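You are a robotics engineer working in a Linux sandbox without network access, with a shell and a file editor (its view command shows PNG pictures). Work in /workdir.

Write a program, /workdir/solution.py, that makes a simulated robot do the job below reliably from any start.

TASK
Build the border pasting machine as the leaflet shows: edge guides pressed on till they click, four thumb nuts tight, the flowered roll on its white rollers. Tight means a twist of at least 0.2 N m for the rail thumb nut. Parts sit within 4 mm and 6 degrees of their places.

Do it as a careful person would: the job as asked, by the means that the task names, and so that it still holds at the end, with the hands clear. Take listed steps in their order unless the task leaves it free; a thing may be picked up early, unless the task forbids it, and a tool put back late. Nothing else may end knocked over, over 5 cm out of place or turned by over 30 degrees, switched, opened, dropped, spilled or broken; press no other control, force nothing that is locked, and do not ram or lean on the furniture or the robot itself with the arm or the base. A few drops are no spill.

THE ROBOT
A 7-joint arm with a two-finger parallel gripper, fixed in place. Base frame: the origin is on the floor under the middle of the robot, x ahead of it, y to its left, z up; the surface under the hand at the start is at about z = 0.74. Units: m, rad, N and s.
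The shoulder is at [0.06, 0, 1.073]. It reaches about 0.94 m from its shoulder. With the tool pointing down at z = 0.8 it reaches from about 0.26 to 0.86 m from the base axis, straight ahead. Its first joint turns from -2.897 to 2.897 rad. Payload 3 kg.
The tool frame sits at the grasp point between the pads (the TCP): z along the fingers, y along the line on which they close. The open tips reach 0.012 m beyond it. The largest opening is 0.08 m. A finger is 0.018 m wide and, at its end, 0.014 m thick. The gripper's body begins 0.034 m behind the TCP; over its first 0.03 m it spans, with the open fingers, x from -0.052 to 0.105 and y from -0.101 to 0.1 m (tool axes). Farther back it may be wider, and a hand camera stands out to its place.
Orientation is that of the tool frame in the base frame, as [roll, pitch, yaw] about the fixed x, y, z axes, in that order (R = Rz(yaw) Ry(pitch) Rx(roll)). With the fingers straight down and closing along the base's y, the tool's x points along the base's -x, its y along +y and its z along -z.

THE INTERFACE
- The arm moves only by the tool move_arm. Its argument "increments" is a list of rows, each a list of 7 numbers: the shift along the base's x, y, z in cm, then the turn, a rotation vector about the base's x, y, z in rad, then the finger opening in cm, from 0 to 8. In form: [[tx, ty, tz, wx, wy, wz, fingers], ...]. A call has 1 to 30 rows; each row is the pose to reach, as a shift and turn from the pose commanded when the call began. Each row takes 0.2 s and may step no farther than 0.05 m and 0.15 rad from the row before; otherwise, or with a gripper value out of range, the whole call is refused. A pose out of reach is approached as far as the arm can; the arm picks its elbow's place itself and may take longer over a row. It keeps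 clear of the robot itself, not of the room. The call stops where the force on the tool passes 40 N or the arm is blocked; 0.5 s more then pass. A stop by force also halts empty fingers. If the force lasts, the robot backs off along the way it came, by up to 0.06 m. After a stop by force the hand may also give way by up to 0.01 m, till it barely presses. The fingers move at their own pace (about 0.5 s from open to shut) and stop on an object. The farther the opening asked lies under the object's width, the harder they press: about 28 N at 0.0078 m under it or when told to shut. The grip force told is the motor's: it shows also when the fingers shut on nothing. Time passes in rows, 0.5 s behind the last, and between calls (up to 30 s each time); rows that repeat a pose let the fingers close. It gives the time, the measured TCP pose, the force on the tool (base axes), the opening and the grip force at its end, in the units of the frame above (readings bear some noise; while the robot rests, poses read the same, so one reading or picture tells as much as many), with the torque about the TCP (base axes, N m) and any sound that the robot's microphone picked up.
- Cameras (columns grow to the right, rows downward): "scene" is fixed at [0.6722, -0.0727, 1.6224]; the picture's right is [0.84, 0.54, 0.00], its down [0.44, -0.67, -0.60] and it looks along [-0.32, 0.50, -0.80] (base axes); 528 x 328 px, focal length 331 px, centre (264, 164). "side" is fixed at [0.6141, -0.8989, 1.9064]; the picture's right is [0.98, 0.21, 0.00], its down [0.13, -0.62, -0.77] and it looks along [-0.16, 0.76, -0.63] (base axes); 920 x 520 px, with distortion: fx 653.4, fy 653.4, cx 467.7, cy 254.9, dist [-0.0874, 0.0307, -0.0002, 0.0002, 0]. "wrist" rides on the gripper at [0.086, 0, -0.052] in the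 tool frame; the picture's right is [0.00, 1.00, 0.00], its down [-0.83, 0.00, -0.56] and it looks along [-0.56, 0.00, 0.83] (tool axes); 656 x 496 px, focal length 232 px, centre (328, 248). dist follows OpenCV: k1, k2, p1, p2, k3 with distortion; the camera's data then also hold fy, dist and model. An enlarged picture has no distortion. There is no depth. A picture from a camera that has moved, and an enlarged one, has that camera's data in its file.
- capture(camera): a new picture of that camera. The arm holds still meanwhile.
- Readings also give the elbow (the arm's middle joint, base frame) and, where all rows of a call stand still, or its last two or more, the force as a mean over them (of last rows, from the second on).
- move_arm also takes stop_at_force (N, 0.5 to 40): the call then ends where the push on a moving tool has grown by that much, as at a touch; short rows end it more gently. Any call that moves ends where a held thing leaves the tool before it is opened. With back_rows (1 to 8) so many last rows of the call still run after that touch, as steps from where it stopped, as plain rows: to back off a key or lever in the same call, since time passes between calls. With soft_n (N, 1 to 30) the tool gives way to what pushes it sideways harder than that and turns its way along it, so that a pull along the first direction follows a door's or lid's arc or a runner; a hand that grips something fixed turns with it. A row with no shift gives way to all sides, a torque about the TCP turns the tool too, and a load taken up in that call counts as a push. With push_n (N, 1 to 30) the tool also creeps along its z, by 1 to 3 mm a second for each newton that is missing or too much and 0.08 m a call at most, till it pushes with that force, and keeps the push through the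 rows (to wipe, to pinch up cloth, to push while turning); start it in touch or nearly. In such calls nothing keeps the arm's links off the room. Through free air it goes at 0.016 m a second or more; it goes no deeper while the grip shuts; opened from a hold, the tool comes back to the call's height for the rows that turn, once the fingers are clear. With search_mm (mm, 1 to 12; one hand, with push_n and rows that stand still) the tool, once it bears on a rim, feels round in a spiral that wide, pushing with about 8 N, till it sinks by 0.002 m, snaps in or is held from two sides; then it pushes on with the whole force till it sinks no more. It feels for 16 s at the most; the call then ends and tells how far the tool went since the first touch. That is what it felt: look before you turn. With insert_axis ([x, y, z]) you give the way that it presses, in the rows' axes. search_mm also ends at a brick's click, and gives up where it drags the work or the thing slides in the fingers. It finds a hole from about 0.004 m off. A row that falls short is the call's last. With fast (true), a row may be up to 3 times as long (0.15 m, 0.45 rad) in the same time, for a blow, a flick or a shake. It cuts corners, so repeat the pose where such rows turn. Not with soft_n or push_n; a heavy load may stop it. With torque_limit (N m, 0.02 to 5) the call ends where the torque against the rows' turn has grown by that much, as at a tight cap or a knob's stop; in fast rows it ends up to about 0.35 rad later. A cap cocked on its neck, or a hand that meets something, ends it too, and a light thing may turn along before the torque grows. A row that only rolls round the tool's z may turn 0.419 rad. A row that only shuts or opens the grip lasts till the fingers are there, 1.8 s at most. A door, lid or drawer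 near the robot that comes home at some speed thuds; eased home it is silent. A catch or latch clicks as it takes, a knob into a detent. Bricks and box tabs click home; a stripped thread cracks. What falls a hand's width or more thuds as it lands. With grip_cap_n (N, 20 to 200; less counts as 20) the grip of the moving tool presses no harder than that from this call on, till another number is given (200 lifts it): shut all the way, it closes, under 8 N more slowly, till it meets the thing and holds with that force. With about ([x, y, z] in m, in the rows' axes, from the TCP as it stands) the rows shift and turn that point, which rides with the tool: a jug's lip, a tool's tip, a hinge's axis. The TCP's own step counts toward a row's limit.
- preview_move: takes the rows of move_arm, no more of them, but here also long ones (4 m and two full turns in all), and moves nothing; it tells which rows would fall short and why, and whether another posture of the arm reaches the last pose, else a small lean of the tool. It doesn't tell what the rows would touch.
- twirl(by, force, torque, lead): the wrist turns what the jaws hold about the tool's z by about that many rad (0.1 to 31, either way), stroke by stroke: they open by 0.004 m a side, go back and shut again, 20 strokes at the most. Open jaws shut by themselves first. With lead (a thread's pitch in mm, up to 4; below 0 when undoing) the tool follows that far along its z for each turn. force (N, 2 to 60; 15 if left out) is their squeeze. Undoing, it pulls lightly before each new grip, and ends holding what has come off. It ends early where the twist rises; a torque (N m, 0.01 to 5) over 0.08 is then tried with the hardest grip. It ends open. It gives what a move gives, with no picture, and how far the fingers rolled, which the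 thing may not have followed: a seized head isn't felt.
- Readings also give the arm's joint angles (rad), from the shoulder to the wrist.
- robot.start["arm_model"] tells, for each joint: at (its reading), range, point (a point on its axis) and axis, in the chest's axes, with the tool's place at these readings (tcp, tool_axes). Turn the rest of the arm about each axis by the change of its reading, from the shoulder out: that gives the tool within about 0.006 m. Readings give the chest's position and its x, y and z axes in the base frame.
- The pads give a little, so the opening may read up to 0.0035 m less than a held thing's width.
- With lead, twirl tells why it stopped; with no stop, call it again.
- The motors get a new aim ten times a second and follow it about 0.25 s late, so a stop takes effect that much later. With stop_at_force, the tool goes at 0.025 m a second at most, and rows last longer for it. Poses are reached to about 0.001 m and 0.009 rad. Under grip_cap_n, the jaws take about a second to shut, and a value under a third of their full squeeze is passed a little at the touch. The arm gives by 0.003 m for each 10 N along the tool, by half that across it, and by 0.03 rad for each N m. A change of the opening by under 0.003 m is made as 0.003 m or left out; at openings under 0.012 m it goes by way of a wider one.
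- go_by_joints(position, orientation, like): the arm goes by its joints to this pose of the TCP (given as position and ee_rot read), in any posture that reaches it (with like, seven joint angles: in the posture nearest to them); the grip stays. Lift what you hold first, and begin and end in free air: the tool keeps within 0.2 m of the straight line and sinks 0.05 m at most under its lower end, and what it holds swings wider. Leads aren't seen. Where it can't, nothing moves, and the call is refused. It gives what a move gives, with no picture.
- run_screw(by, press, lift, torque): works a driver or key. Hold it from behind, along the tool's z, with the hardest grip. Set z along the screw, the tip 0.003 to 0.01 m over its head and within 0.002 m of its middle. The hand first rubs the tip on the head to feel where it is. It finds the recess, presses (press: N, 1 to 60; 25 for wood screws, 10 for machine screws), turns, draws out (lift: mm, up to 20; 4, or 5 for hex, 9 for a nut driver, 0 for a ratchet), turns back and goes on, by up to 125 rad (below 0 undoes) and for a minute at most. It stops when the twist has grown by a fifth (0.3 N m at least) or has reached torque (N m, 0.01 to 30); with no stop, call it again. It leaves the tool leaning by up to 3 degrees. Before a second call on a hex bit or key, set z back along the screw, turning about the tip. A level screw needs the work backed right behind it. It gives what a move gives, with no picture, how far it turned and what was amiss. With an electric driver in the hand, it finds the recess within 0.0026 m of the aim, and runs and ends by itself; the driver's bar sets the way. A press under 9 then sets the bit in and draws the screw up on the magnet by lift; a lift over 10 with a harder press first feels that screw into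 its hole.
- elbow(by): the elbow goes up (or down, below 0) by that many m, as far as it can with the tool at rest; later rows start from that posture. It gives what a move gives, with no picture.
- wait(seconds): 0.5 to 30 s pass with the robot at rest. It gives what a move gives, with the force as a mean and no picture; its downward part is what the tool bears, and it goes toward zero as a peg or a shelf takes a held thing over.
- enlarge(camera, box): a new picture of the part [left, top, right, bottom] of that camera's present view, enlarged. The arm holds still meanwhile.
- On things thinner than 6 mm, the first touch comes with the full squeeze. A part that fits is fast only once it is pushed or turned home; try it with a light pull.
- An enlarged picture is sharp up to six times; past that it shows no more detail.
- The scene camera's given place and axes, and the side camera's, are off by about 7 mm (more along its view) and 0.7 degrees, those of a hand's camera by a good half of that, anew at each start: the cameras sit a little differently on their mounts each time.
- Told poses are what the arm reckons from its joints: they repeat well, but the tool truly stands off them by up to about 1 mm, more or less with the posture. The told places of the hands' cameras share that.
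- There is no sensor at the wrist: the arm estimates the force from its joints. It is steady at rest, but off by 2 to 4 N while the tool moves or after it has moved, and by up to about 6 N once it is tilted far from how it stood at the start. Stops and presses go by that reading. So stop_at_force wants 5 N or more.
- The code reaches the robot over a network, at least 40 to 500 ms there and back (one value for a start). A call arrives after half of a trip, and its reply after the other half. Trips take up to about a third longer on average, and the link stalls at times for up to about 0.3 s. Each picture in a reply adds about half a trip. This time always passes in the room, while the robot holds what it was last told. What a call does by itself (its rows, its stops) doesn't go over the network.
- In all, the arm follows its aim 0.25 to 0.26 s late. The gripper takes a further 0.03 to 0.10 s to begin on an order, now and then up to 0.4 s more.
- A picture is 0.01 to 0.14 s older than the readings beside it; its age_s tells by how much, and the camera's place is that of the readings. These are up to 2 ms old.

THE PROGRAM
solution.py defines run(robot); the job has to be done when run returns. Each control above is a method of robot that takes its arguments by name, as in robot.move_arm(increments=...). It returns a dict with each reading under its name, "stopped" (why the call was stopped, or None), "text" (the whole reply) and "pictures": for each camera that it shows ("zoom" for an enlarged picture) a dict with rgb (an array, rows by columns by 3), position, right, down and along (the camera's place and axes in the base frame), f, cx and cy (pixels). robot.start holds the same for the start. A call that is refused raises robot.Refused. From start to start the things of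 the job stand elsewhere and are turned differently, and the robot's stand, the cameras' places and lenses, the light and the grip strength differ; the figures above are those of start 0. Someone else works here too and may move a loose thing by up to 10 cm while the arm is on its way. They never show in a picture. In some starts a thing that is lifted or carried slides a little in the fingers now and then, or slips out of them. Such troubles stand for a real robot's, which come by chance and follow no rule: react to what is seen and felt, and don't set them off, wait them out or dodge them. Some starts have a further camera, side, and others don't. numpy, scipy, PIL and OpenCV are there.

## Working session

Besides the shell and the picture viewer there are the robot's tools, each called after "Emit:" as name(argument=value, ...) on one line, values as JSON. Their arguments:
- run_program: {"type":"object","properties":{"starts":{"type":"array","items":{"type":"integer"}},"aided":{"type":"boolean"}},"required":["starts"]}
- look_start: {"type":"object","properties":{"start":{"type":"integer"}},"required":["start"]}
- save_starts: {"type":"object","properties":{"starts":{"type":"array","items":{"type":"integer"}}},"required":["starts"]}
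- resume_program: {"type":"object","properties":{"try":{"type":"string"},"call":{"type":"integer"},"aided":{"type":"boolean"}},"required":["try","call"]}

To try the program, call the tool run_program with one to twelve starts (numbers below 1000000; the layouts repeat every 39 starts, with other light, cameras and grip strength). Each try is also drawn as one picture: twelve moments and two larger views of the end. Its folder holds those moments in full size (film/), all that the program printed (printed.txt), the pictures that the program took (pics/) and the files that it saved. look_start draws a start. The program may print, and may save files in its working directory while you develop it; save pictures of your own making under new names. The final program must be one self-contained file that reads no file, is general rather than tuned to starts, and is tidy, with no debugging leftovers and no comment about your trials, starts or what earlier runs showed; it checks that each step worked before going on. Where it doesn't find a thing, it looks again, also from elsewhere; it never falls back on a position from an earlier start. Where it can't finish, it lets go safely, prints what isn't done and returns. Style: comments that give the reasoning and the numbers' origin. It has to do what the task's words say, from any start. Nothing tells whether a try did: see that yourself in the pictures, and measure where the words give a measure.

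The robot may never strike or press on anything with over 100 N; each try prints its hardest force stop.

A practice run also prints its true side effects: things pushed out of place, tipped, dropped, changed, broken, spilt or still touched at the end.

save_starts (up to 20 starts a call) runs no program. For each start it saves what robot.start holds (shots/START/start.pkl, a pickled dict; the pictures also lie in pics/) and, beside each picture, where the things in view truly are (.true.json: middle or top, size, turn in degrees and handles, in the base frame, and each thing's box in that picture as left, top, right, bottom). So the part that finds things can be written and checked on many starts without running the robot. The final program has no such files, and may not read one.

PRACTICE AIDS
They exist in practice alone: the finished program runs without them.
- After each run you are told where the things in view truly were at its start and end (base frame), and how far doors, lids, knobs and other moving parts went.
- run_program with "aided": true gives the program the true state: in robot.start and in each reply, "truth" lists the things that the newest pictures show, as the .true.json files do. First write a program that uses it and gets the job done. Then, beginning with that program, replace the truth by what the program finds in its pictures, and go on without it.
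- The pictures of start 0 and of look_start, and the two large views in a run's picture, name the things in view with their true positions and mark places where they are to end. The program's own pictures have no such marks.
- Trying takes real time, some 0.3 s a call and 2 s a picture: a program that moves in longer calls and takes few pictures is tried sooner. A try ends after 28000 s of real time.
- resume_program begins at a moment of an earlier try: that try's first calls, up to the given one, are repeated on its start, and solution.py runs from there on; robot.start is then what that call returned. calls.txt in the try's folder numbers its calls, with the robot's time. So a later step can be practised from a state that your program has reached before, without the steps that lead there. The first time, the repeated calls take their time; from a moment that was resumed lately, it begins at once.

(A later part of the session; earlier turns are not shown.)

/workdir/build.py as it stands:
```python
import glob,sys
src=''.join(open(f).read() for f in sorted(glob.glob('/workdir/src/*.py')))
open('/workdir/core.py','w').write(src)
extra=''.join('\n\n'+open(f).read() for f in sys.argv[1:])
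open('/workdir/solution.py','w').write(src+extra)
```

```bash
cd /workdir; python build.py; sed -n 1,620p solution.py
```

```text
"""Builds the border pasting machine in the order of its leaflet.

Lengths are in mm and angles in rad; they are converted where the robot is called.
A pose is a 4 x 4 matrix from a thing's own axes to the base frame.
"""
import contextlib
import functools
import itertools

import cv2
import numpy as np
from scipy import ndimage
from scipy.optimize import least_squares
from scipy.spatial import ConvexHull
from scipy.spatial.transform import Rotation

X, Y, Z = np.eye(3)
DEG = np.pi / 180
BENCH = 740.0  # the bench's height, as given


class Trouble(Exception):
    """A step didn't work out."""


class Mislaid(Trouble):
    """A part isn't where it was thought to be."""

    def __init__(self, part, what):
        super().__init__(f'the {part.kind.name} {what}')
        self.part = part


# ---------------------------------------------------------------- poses

def unit(v):
    v = np.asarray(v, float)
    return v / np.maximum(np.linalg.norm(v, axis=-1, keepdims=True), 1e-12)


def spin(rotvec):
    return Rotation.from_rotvec(np.asarray(rotvec, float)).as_matrix()


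def pose(rot=None, at=(0, 0, 0)):
    out = np.eye(4)
    out[:3, 3] = at
    if rot is not None:
        out[:3, :3] = rot
    return out


def flat(x, y, z, yaw):
    return pose(spin(Z * yaw), (x, y, z))


def inv(t):
    return pose(t[:3, :3].T, -t[:3, :3].T @ t[:3, 3])


def apply(t, points):
    return np.asarray(points, float) @ t[:3, :3].T + t[:3, 3]


def shifted(t, by):
    return pose(t[:3, :3], t[:3, 3] + by)


def nudged(t, step):
    """The pose after a shift step[:3] and a turn step[3:] about its own origin, in base axes."""
    return pose(spin(step[3:]) @ t[:3, :3], t[:3, 3] + step[:3])


def difference(a, b):
    """The step that takes pose b to pose a."""
    return np.r_[a[:3, 3] - b[:3, 3], Rotation.from_matrix(a[:3, :3] @ b[:3, :3].T).as_rotvec()]


def heading(v):
    return np.arctan2(v[1], v[0])


def toward(yaw):
    return np.array([np.cos(yaw), np.sin(yaw), 0.0])


def wrap(angle):
    return (angle + np.pi) % (2 * np.pi) - np.pi


def angle_between(a, b):
    return np.arccos(np.clip(unit(a) @ unit(b), -1, 1))


def swing(a, b):
    """The shortest turn that takes direction a to direction b."""
    axis = np.cross(a, b)
    if np.linalg.norm(axis) < 1e-9:
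        axis = np.cross(a, X if abs(a[0]) < 0.9 else Y)
    return spin(unit(axis) * angle_between(a, b))


# ---------------------------------------------------------------- shapes

class Shape:
    """A rigid thing: the edges that pictures show of it, and convex solids that hide and block."""

    def __init__(self, spacing=2.0, keen=True):
        self.spacing = spacing
        self.keen = keen                  # blunt edges show only as a part of the outline
        self.edges = np.zeros((0, 4, 3))  # point, tangent and the normals of the two faces
        self.rods = []                    # cylinders, whose outline depends on the eye's place
        self.solids = []                  # corners and face planes
        self.bounds = np.zeros((0, 2, 3))  # the box round each solid

    def solid(self, corners):
        corners = np.asarray(corners, float)
        planes = ConvexHull(corners).equations
        _, first = np.unique(planes.round(3) + 0.0, axis=0, return_index=True)
        self.solids.append((corners, planes[first]))
        self.bounds = np.concatenate([self.bounds, [[corners.min(0), corners.max(0)]]])
        return self

    def block(self, xs, ys, zs):
        return self.solid(list(itertools.product(xs, ys, zs)))

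    def stations(self, a, b):
        count = max(1, round(np.linalg.norm(b - a) / self.spacing))
        return a + np.outer((np.arange(count) + 0.5) / count, b - a)

    def add_edges(self, points, tangent, face_a, face_b):
        rows = np.stack(np.broadcast_arrays(points, tangent, face_a, face_b), axis=1)
        self.edges = np.concatenate([self.edges, rows])

    def line(self, a, b, face_a, face_b):
        a, b = np.asarray(a, float), np.asarray(b, float)
        self.add_edges(self.stations(a, b), unit(b - a), face_a, face_b)

    def prism(self, outline, ends, axes=(X, Y, Z), closed=True):
        """Edges of an anticlockwise outline in the first two axes, drawn out along the third."""
        u, v, w = axes
        ring = np.array([p * u + q * v for p, q in outline])
        count = len(ring)
        steps = np.roll(ring, -1, axis=0) - ring
        normals = unit(np.cross(steps, np.cross(u, v)))
        for i in range(count if closed else count - 1):
            for end, side in zip(ends, (-w, w)):
                self.line(ring[i] + end * w, ring[i] + steps[i] + end * w, normals[i], side)
            if (closed or i) and normals[i] @ normals[i - 1] < 0.8:  # gentler bends show no edge
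                self.line(ring[i] + ends[0] * w, ring[i] + ends[1] * w, normals[i - 1], normals[i])
        return self

    def box(self, xs, ys, zs):
        self.prism([(xs[0], ys[0]), (xs[1], ys[0]), (xs[1], ys[1]), (xs[0], ys[1])], zs)
        return self.block(xs, ys, zs)

    @staticmethod
    def spokes(axis, count):
        turns = np.arange(count) * 2 * np.pi / count
        first = np.cross(axis, Y)
        return np.outer(np.cos(turns), first) + np.outer(np.sin(turns), np.cross(axis, first))

    def circle(self, centre, axis, radius, face_a, face_b):
        """A round edge; its faces' normals are given as (outward, along the axis)."""
        out = self.spokes(axis, max(16, round(2 * np.pi * radius / self.spacing)))
        self.add_edges(centre + radius * out, np.cross(axis, out),
                       face_a[0] * out + face_a[1] * axis, face_b[0] * out + face_b[1] * axis)
        return self

    def mouth(self, centre, facing, radius):
        return self.circle(np.asarray(centre, float), facing, radius, (0, 1), (0, 1))

    def turned(self, profile, axis=Z, at=(0, 0, 0)):
        """A convex body of revolution from its (radius, station) profile."""
        profile, at = np.asarray(profile, float), np.asarray(at, float)
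        steps = np.diff(profile, axis=0)
        faces = [(0, -1), *unit(np.c_[steps[:, 1], -steps[:, 0]]), (0, 1)]
        for i, (radius, station) in enumerate(profile):
            self.circle(at + station * axis, axis, radius, faces[i], faces[i + 1])
            if i and radius == profile[i - 1, 0]:
                middles = self.stations(at + profile[i - 1, 1] * axis, at + station * axis)
                self.rods.append((middles, axis, radius))
        widest = profile[profile[:, 0] == profile[:, 0].max()]
        ends = [(widest[0, 0], (widest[0, 1] + profile[0, 1]) / 2),
                (widest[0, 0], (widest[-1, 1] + profile[-1, 1]) / 2)]
        return self.solid(np.vstack([at + s * axis + r * self.spokes(axis, 16) for r, s in ends]))

    def outline(self, eye):
        """Points, tangents and outward directions (zero within the outline) of the edges that
        face an eye, all in the shape's own axes."""
        points, tangents, face_a, face_b = self.edges.transpose(1, 0, 2)
        front_a = ((eye - points) * face_a).sum(1) > 0
        front_b = ((eye - points) * face_b).sum(1) > 0
        outward = (face_a + face_b) * (front_a != front_b)[:, None]
        found = [np.stack([points, tangents, outward], axis=1)[(front_a != front_b) | (front_a & self.keen)]]
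        for middles, axis, radius in self.rods:
            across = eye - middles[0]
            across = across - axis * (across @ axis)
            if np.linalg.norm(across) > 1.2 * radius:
                for sign in (-1, 1):
                    out = spin(sign * axis * np.arccos(radius / np.linalg.norm(across))) @ unit(across)
                    found.append(np.stack(np.broadcast_arrays(middles + radius * out, axis, out), 1))
        return np.concatenate(found).transpose(1, 0, 2)

    def hides(self, eye, points, grow):
        """Which points lie behind the solids, grown by so much, as seen from the eye."""
        hidden = np.zeros(len(points), bool)
        rays = points - eye
        for _, planes in self.solids:
            room = grow - planes[:, :3] @ eye - planes[:, 3]
            rate = rays @ planes[:, :3].T
            cut = room / np.where(np.abs(rate) < 1e-9, 1e-9, rate)
            enter = np.where(rate < 0, cut, 0).max(1)
            hidden |= enter < np.where(rate < 0, 1, cut).min(1).clip(max=1)
        return hidden

    def distance(self, points, most):
        """How far points lie outside the solids (too little near corners), up to `most`."""
        found, points = np.full(len(points), float(most)), np.ascontiguousarray(points.T)
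        low, high = self.bounds[:, 0] - most, self.bounds[:, 1] + most
        near = np.flatnonzero(np.all((points > low.min(0)[:, None]) & (points < high.max(0)[:, None]), axis=0))
        if len(near):
            points = points[:, near]
            for i in np.flatnonzero(np.all((low < points.max(1)) & (high > points.min(1)), axis=1)):
                planes = self.solids[i][1]
                found[near] = np.minimum(found[near], (planes[:, :3] @ points + planes[:, 3:]).max(0))
        return found

    def skin(self, spacing):
        """Points on the solids' faces, about so far apart, and their corners."""
        points = []
        for corners, _ in self.solids:
            for a, b, c in corners[ConvexHull(corners).simplices]:
                count = int(2 * max(np.linalg.norm([b - a, c - a, c - b], axis=1)) / spacing) + 2
                u, v = np.array(np.triu_indices(count)) / (count - 1)
                points.append(a + np.outer(v - u, b - a) + np.outer(u, c - a))
        points = np.vstack([corners for corners, _ in self.solids] + points)
        return points[np.unique((points / spacing).round(), axis=0, return_index=True)[1]]


def rounded(half_x, half_y, radius):
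    """Anticlockwise outline of a rectangle with round corners."""
    return [((half_x - radius) * sx + radius * np.cos(a), (half_y - radius) * sy + radius * np.sin(a))
            for k, (sx, sy) in enumerate([(1, 1), (-1, 1), (-1, -1), (1, -1)])
            for a in (k + np.linspace(0, 1, 5)) * np.pi / 2]


# ---------------------------------------------------------------- the kit
# All sizes were measured on the parts, in close pictures from several sides.

WALL_IN, WALL_OUT, WALL_TOP, HALF_LENGTH, FLOOR = 65.0, 75.0, 75.0, 128.0, 10.0
SLOTS = [(-88.0, 9.0, 46.0), (-46.0, 9.0, 46.0), (23.5, 9.0, 59.0),  # middle, width, bottom
         (50.0, 9.0, 39.0), (76.0, 5.0, 45.0)]
BAR_X, BAR_TOP, PEG_Y, PEG_TOP = -16.0, 48.0, 53.0, 58.0
STUD_X, STUD_Y, STUD_TOP = 116.0, 70.0, 99.0
RIBS, RIB_TOP, CHAMFER = [(-5.0, -1.0), (105.0, 110.0)], 18.0, 2.0
BOARD_TOP = 8.0


def frame_shape():
    """Origin on the bench under its middle, x toward the trough's end."""
    shape = Shape(3.0)
    comb = [(HALF_LENGTH, FLOOR), (HALF_LENGTH, WALL_TOP)]
    for x, width, bottom in reversed(SLOTS):
        near, far = x + width / 2, x - width / 2
        comb += [(near + CHAMFER, WALL_TOP), (near, WALL_TOP - CHAMFER), (near, bottom),
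                 (far, bottom), (far, WALL_TOP - CHAMFER), (far - CHAMFER, WALL_TOP)]
    comb += [(-HALF_LENGTH, WALL_TOP), (-HALF_LENGTH, FLOOR)]
    teeth = [-HALF_LENGTH, *[x + s * w / 2 for x, w, _ in SLOTS for s in (-1, 1)], HALF_LENGTH]
    for side in (-1, 1):
        ys = sorted([side * WALL_IN, side * WALL_OUT])
        shape.prism(comb, ys, (X, Z, Y), closed=False)
        for a, b in zip(teeth[::2], teeth[1::2]):
            shape.solid([(x, y, z) for y in ys for x, z in [
                (a, FLOOR), (b, FLOOR), (a, WALL_TOP - CHAMFER), (b, WALL_TOP - CHAMFER),
                (a + CHAMFER, WALL_TOP), (b - CHAMFER, WALL_TOP)]])
        for x, width, bottom in SLOTS:
            shape.block((x - width / 2 - 1, x + width / 2 + 1), ys, (FLOOR, bottom))
        shape.turned([(3, BAR_TOP), (3, PEG_TOP - 0.7), (2.3, PEG_TOP)], Z, (BAR_X, side * PEG_Y, 0))
        for end in (-1, 1):
            shape.turned([(3, WALL_TOP), (3, STUD_TOP - 1.2), (2, STUD_TOP)], Z,
                         (end * STUD_X, side * STUD_Y, 0))
    inside = (-WALL_IN, WALL_IN)
    shape.block((-HALF_LENGTH, HALF_LENGTH), (-80, 80), (0, FLOOR))
    shape.block((BAR_X - 10, BAR_X + 10), inside, (BAR_TOP - 8, BAR_TOP))
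    for side in (-1, 1):
        for x, z in ((BAR_X + 10 * side, BAR_TOP), (HALF_LENGTH * side, FLOOR)):
            shape.line((x, -WALL_IN, z), (x, WALL_IN, z), Z, X * side)
    for xs in RIBS:
        shape.block(xs, inside, (FLOOR, RIB_TOP))
    return shape


def barrel(radius, half, chamfer=1.0):
    return [(radius - chamfer, -half), (radius, chamfer - half),
            (radius, half - chamfer), (radius - chamfer, half)]


def roller_shape(radius, half, collar=None):
    shape = Shape(1.5).turned(barrel(radius, half), X).turned(barrel(4, 76, 0.7), X)
    return shape.turned(barrel(6, collar), X) if collar else shape


def roll_shape():
    shape = Shape().turned([(25, -45), (25, 45)], X)
    for x in (-42.3, -35.8, 35.8, 42.3):  # the edges of its dark bands
        shape.circle(x * X, X, 25, (1, 0), (1, 0))
    return shape.mouth(45 * X, X, 8.9).mouth(-45 * X, -X, 8.9)


def wiper_shape():
    shape = Shape(1.5).box((-76.3, 76.3), (-1.9, 1.9), (-13, 13))
    return shape.box((76.3, 79.3), (-5, 5), (-13, 13)).box((-79.3, -76.3), (-5, 5), (-13, 13))


def rail_shape():
    shape = Shape(1.0).box((-HALF_LENGTH, HALF_LENGTH), (-8, 8), (-4, 4))
    for x, up in itertools.product((-STUD_X, STUD_X), (-1, 1)):
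        shape.mouth((x, 0, 4 * up), Z * up, 4.0)
    return shape


def trough_shape():
    """x along its long side, z toward its open top. Only its rim shows well, and that, being
    bevelled, a little small."""
    shape = Shape(keen=False)
    for ring, side in [(rounded(62.6, 50.6, 7.4), -1), (rounded(59.95, 47.95, 4.75), 1)]:
        ring = np.c_[ring, np.full(len(ring), 12.35)]
        for a, b in zip(ring, np.roll(ring, -1, axis=0)):
            shape.line(a, b, Z, side * unit(np.cross(Z, b - a)))
    shape.block((-60, 60), (-48, 48), (-12.5, -9.5))
    for side in (-1, 1):
        shape.block((-57, 57), (48 * side, 51 * side), (-12.5, 12.5))
        shape.block((60 * side, 63 * side), (-45, 45), (-12.5, 12.5))
    return shape


def guide_shape():
    """z from the end with the hole to the shut, chamfered end; a groove runs round it."""
    shape = Shape(0.6).turned([(7.5, -14), (7.5, -3)])
    return shape.turned([(5.5, -3), (7.5, -1), (7.5, 12), (5.5, 14)]).mouth(-14 * Z, -Z, 3.4)


def nut_shape():
    """z from the hub, which goes down, to the top of the fluted head."""
    shape = Shape(0.6).turned([(7.7, -7), (7.7, -3)]).turned([(12.75, -3), (12.75, 7)])
    return shape.mouth(7 * Z, Z, 3.3).mouth(-7 * Z, -Z, 3.3)


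def board_shape(rests):
    """A parts board with its rests: (x, y, half width, half length, top)."""
    shape = Shape(1.5, keen=False).box((-130, 130), (-140, 140), (0, BOARD_TOP))
    for x, y, half_x, half_y, top in rests:
        shape.block((x - half_x, x + half_x), (y - half_y, y + half_y), (0, top))
    return shape


def leaflet_shape():
    """A sheet that leans back along y, on a prop."""
    shape, corners = Shape(4.0), np.array([(-210, -96.5, 0), (210, -96.5, 0), (210, 96.5, 265), (-210, 96.5, 265)])
    face = unit(np.cross(X, corners[2] - corners[1]))
    for a, b in zip(corners, np.roll(corners, -1, axis=0)):
        shape.line(a, b, face, 0.01 * unit(np.cross(b - a, face)) - face)
    return shape.solid([*corners, (-210, 96.5, 0), (210, 96.5, 0)])


FRAME, LEAFLET = frame_shape(), leaflet_shape()
CRADLES = [(-99, 40), (-40.5, 28), (7, 26), (53.5, 26), (101.5, 22)]  # x and top; y is -56 +- 70
ROLLER_BOARD = board_shape([(x, y, 11.5, 5.5, top) for x, top in CRADLES for y in (-126, 14)]
                           + [(-60, 89, 22, 40, 16), (31, 65, 3, 3, 18), (89, 65, 3, 3, 18)])
RAIL_BOARD = board_shape([(x, -45, 5, 38, 16) for x in (-78, 78)])
BENCH_SLAB = Shape().block((-2000, 2000), (-2000, 2000), (0, BENCH))


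# ---------------------------------------------------------------- colours

BENCH_RGB = np.array([112.0, 128.0, 122.0])  # the bench's paint; pictures are balanced to it


def ramp(value, none, full):
    return np.clip((value - none) / (full - none), 0, 1)


def colour_likeness(rgb, colour):
    """How much each pixel looks like a colour (0..1). Ratios to green don't depend on the light;
    each ramp runs from a value of the surroundings to one of the thing itself."""
    r, g, b = (rgb[..., i] + 4 for i in range(3))  # the 4 keeps dark grain out of the ratios
    red, blue = r / g, b / g
    warm = ramp(red, 1.0, 1.08) * ramp(red, 1.75, 1.5)
    if colour == 'green':
        return ramp(red, 0.8, 0.68) * ramp(blue, 0.97, 0.9)
    if colour == 'red':
        return ramp(red, 1.7, 2.2) * ramp(blue, 1.2, 1.0)
    if colour == 'blue':
        return ramp(blue, 1.15, 1.4) * ramp(red, 0.95, 0.78)
    if colour == 'yellow':
        return warm * ramp(blue, 0.56, 0.4)
    if colour == 'brass':
        return warm * ramp(blue, 0.62, 0.45)
    if colour == 'tan':
        return warm * ramp(blue, 0.85, 0.78)
    if colour == 'black':
        return ramp(g, 85, 60) * ramp(blue, 0.75, 0.9) * ramp(red, 0.65, 0.8) * ramp(red, 1.2, 1.05)
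    if colour == 'bench':
        off = np.abs(np.array([red, blue]).T - BENCH_RGB[::2] / BENCH_RGB[1]).T
        return np.float32(ramp(off.max(0), 0.065, 0.04) * ramp(g, 60, 80))
    if colour == 'cloth':
        return ramp(g, 135, 155) * ramp(red, 0.92, 0.96) * ramp(blue, 0.8, 0.88)
    return ramp(g, 90, 130) * ramp(red, 0.89, 0.95) * ramp(red, 1.15, 1.08) * ramp(blue, 0.74, 0.82)


# ---------------------------------------------------------------- pictures

class View:
    """A picture with its camera's pose (x right, y down, z along the view)."""

    def __init__(self, picture, balance=(1, 1, 1)):
        axes = np.column_stack([picture['right'], picture['down'], picture['along']])
        self.told = pose(Rotation.from_matrix(axes).as_matrix(), np.asarray(picture['position']) * 1000)
        self.camera = self.told
        self.f, self.centre = picture['f'], np.array([picture['cx'], picture['cy']])
        self.rgb = cv2.GaussianBlur(picture['rgb'].astype(np.float32), (0, 0), 0.8)
        self.size = np.array(self.rgb.shape[1::-1])
        self.screens = []  # (shape, pose) of the hand, which hides what lies behind it
        self.tint(balance)

    def tint(self, gain):
        """Balance the colours, and undo the camera's own exposure where it shows enough bench."""
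        self.rgb *= np.float32(gain)
        rgb = self.rgb[::4, ::4] + 1
        bench = np.all(np.abs(rgb / rgb[..., 1:2] - BENCH_RGB / BENCH_RGB[1]) < 0.05, axis=2)
        if bench.mean() > 0.1:
            self.rgb *= np.float32(np.clip(BENCH_RGB[1] / np.median(rgb[bench][:, 1]), 0.75, 1.4))
        self.maps = {}

    @property
    def eye(self):
        return self.camera[:3, 3]

    def depth(self, points):
        return (points - self.eye) @ self.camera[:3, 2]

    def project(self, points):
        local = apply(inv(self.camera), points)
        return self.centre + self.f * local[..., :2] / np.maximum(local[..., 2:], 1.0)

    def shows(self, points, border=0):
        pixels = self.project(points)
        return np.all((pixels > border) & (pixels < self.size - border), axis=-1)

    def ray(self, pixels):
        pixels = (np.asarray(pixels, float) - self.centre) / self.f
        return unit(np.concatenate([pixels, np.ones_like(pixels[..., :1])], -1) @ self.camera[:3, :3].T)

    def at_height(self, pixels, z):
        rays = self.ray(pixels)
        return self.eye + rays * (z - self.eye[2]) / np.minimum(rays[..., 2:], -1e-3)

    @staticmethod
    def sample(image, pixels, outside=0):
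        grid = (pixels - 0.5).astype(np.float32)  # a pixel's middle lies at its index plus a half
        return cv2.remap(image, grid[..., 0], grid[..., 1], cv2.INTER_LINEAR,
                         borderValue=(outside,) * 3)

    def likeness(self, colour):
        if colour not in self.maps:
            self.maps[colour] = colour_likeness(self.rgb, colour)
        return self.maps[colour]

    def uncovered(self, others=()):
        """For each pixel, whether it shows the bench's level past the hand and these things."""
        if others or 'uncovered' not in self.maps:
            pixels = np.dstack(np.meshgrid(*(np.arange(2, side, 4) for side in self.size)))
            points = self.at_height(pixels, BENCH + 14).reshape(-1, 3)
            hidden = self.ray(pixels)[..., 2].ravel() > -0.3  # too shallow to tell a place
            for shape, where in [*self.screens, *others]:
                hidden |= shape.hides(apply(inv(where), self.eye), apply(inv(where), points),
                                      9.0 if shape is LEAFLET else 1.5)  # its place is known least well
            self.maps['uncovered'] = cv2.resize(np.float32(~hidden).reshape(pixels.shape[:2]), tuple(self.size))
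        return self.maps['uncovered']


class Edges:
    """The edges of a posed shape in one view, with the picture's contrast across each of them."""

    STEPS = np.arange(-14, 15)

    def __init__(self, view, shape, colour, where, reach, others):
        eye = apply(inv(where), view.eye)
        points, tangents, outward = shape.outline(eye)
        world = apply(where, points)
        pixels = view.project(world)
        along = (view.project(apply(where, points + 0.1 * tangents)) - pixels) * 10
        # One sample in every five pixels: closer ones tell nothing new.
        walked = np.cumsum(np.minimum(np.linalg.norm(along, axis=1) * shape.spacing / 5, 1))
        keep = np.flatnonzero((np.diff(walked // 1, prepend=-1) > 0) & view.shows(world, 4))
        keep = keep[~shape.hides(eye, points[keep], -0.2)]
        for other, its_pose in [*view.screens, *others]:
            back = inv(its_pose)
            keep = keep[~other.hides(apply(back, view.eye), apply(back, world[keep]), 0.3)]
        self.count = len(keep)
        if not self.count:
            return
        self.world, pixels, along = world[keep], pixels[keep], unit(along[keep])
        self.samples = np.stack([points, tangents, outward])[:, keep]
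        across = along[:, ::-1] * (1, -1)
        # Pixels moved across the edge for each mm that the point moves along the base axes.
        pull = np.stack([((view.project(self.world + 0.1 * axis) - pixels) * across).sum(1) * 10
                         for axis in (X, Y, Z)], axis=1)
        side = (pull @ where[:3, :3] * outward[keep]).sum(1)
        flip = np.where(side < 0, -1, 1)[:, None]
        across, self.pull = across * flip, pull * flip
        self.rim = np.abs(side) > 1e-6
        self.scale = np.linalg.norm(self.pull, axis=1)
        self.pixels, self.across = pixels, across
        self.stride = np.maximum(self.scale * reach / 12, 0.5)
        offsets = self.stride[:, None] * self.STEPS
        track = pixels[:, None] + offsets[..., None] * across[:, None]
        track = np.clip(track, 2.5, view.size - 2.5)
        profile = sum(view.sample(view.rgb, track + k * along[:, None]) for k in (-1.5, 0, 1.5)) / 3
        self.contrast = np.linalg.norm(np.gradient(profile, axis=1), axis=2)
        self.contrast /= np.minimum(self.stride, 1.5)[:, None]
        self.strength = self.contrast ** 2 / (1 + self.contrast / 12)  # keen edges mustn't outshout
        # An outline has the thing's colour on its inner side, and seldom on its outer side.
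        gap = (np.maximum(self.stride, 3)[:, None] * across)[:, None]
        self.inner, outer = (view.sample(view.likeness(colour), track + k * gap) for k in (-1, 1))
        self.strength *= np.where(self.rim[:, None], (0.1 + self.inner) * (1.3 - outer), 0.6)

    def match(self, moved, spread):
        """Offsets (px) and weights of the edges near where the samples now lie."""
        offsets = self.stride[:, None] * self.STEPS
        width = np.maximum(spread * self.scale, 1.2)
        near = np.exp(-0.5 * ((offsets - moved[:, None]) / width[:, None]) ** 2)
        peak = self.strength >= ndimage.maximum_filter1d(self.strength, 3, axis=1)
        best = np.clip((self.strength * peak * near).argmax(1), 1, len(self.STEPS) - 2)
        rows = np.arange(self.count)
        left, top, right = (self.contrast[rows, best + k] for k in (-1, 0, 1))
        vertex = np.clip(0.5 * (right - left) / np.maximum(2 * top - left - right, 1e-3), -1, 1)
        found = (self.strength * peak * near)[rows, best]
        return offsets[rows, best] + vertex * self.stride, found / (found + 4), width


class Imprint(Shape):
    """The clear edges of a posed shape, just where one picture shows them. Later pictures from
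    the same side are compared with it, free of the errors of the model and of the camera's mount."""

    def __init__(self, view, shape, colour, where):
        super().__init__(spacing=np.inf)  # its samples are thinned out already
        edges = Edges(view, shape, colour, where, 1.0, ())
        offset, weight, width = edges.match(np.zeros(edges.count), 0.35)
        edges.samples[0] += edges.pull @ where[:3, :3] * (offset / edges.scale ** 2)[:, None]
        self.samples = edges.samples[:, (weight > 0.6) & (np.abs(offset) < width)]

    def outline(self, eye):
        return self.samples


def fit(shape, colour, where, views, reach=4.0, shift=30.0, turn=1.0, others=(), prior=None,
        axes=np.eye(3), slack=0.7):
    """The pose at which the shape's edges lie on the pictures' edges, and how well they do (0..1).

    The search narrows from `reach` mm. `shift` and `turn` tell how far, along and about the
    `axes`, the pose is believed to lie from `prior` (from `where` if there is none). Each view
    may be off by `slack` on its own, as the arm truly stands off its told poses."""
    prior = where if prior is None else prior
    both = np.kron(np.eye(2), axes)
    belief = np.eye(6 + 3 * len(views)) / slack ** 2
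    belief[:6, :6] = both / np.r_[np.ones(3) * shift, np.ones(3) * turn] ** 2 @ both.T
    offs = np.zeros((len(views), 3))
    for span in [reach * k for k in (1, 0.7, 0.45, 0.25) if reach * k > 1] + [1.0, 0.6]:
        seen = []
        for view, off, own in zip(views, offs, np.eye(len(views))):
            edges = Edges(view, shape, colour, shifted(where, off), span, others)
            if edges.count:
                seen.append((edges, np.c_[edges.pull, np.cross(edges.world - where[:3, 3], edges.pull),
                                          np.kron(own, edges.pull)]))
        if not seen:
            return where, 0.0
        step, stray = np.zeros(len(belief)), np.r_[difference(where, prior), offs.ravel()]
        for spread in span * np.array([0.7, 0.5, 0.35, 0.25]):
            normal, push = belief.copy(), -belief @ stray
            for edges, slope in seen:
                offset, weight, width = edges.match(slope @ step, spread)
                weight = weight / (width ** 2 + (offset - slope @ step) ** 2)
                normal += slope.T @ (slope * weight[:, None])
                push += slope.T @ (offset * weight)
            step = np.linalg.solve(normal, push)
        where, offs = nudged(where, step[:6]), offs + step[6:].reshape(-1, 3)
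    hits = []
    for edges, slope in seen:
        offset, weight, width = edges.match(slope @ step, 0.35)
        hits.append(weight * (np.abs(offset - slope @ step) < width))
    hits = np.concatenate(hits)
    return where, float(hits.sum() / (len(hits) + 10))  # a few samples alone prove little


# ---------------------------------------------------------------- searching by colour

def patch(xs, ys, z, spacing=4.0):
    """Points that fill a level rectangle."""
    axes = [np.linspace(a, b, int((b - a) / spacing) + 1) for a, b in (xs, ys)]
    return np.array([(x, y, z) for x, y in itertools.product(*axes)])


def border(half_x, half_y, z):
    return np.vstack([patch((-half_x, half_x), (y, y), z) for y in (-half_y, half_y)]
                     + [patch((x, x), (-half_y, half_y), z) for x in (-half_x, half_x)])


class Pattern:
    """Points (x, y, height over its ground) at which a thing shows its colour, and points round it
    at which it doesn't. It looks the same again after a turn by `period`."""

    def __init__(self, colour, inside, outside, period=np.pi, cell=2.0):
        self.colour, self.period, self.cell = colour, period, cell
        self.points = np.vstack([inside, outside])
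        self.weights = np.r_[np.full(len(inside), 1 / len(inside)), np.full(len(outside), -1 / len(outside))]

    def search(self, views, area, half, least):
        """(score, pose) of the places that match, the best first. The area that the thing rests
```

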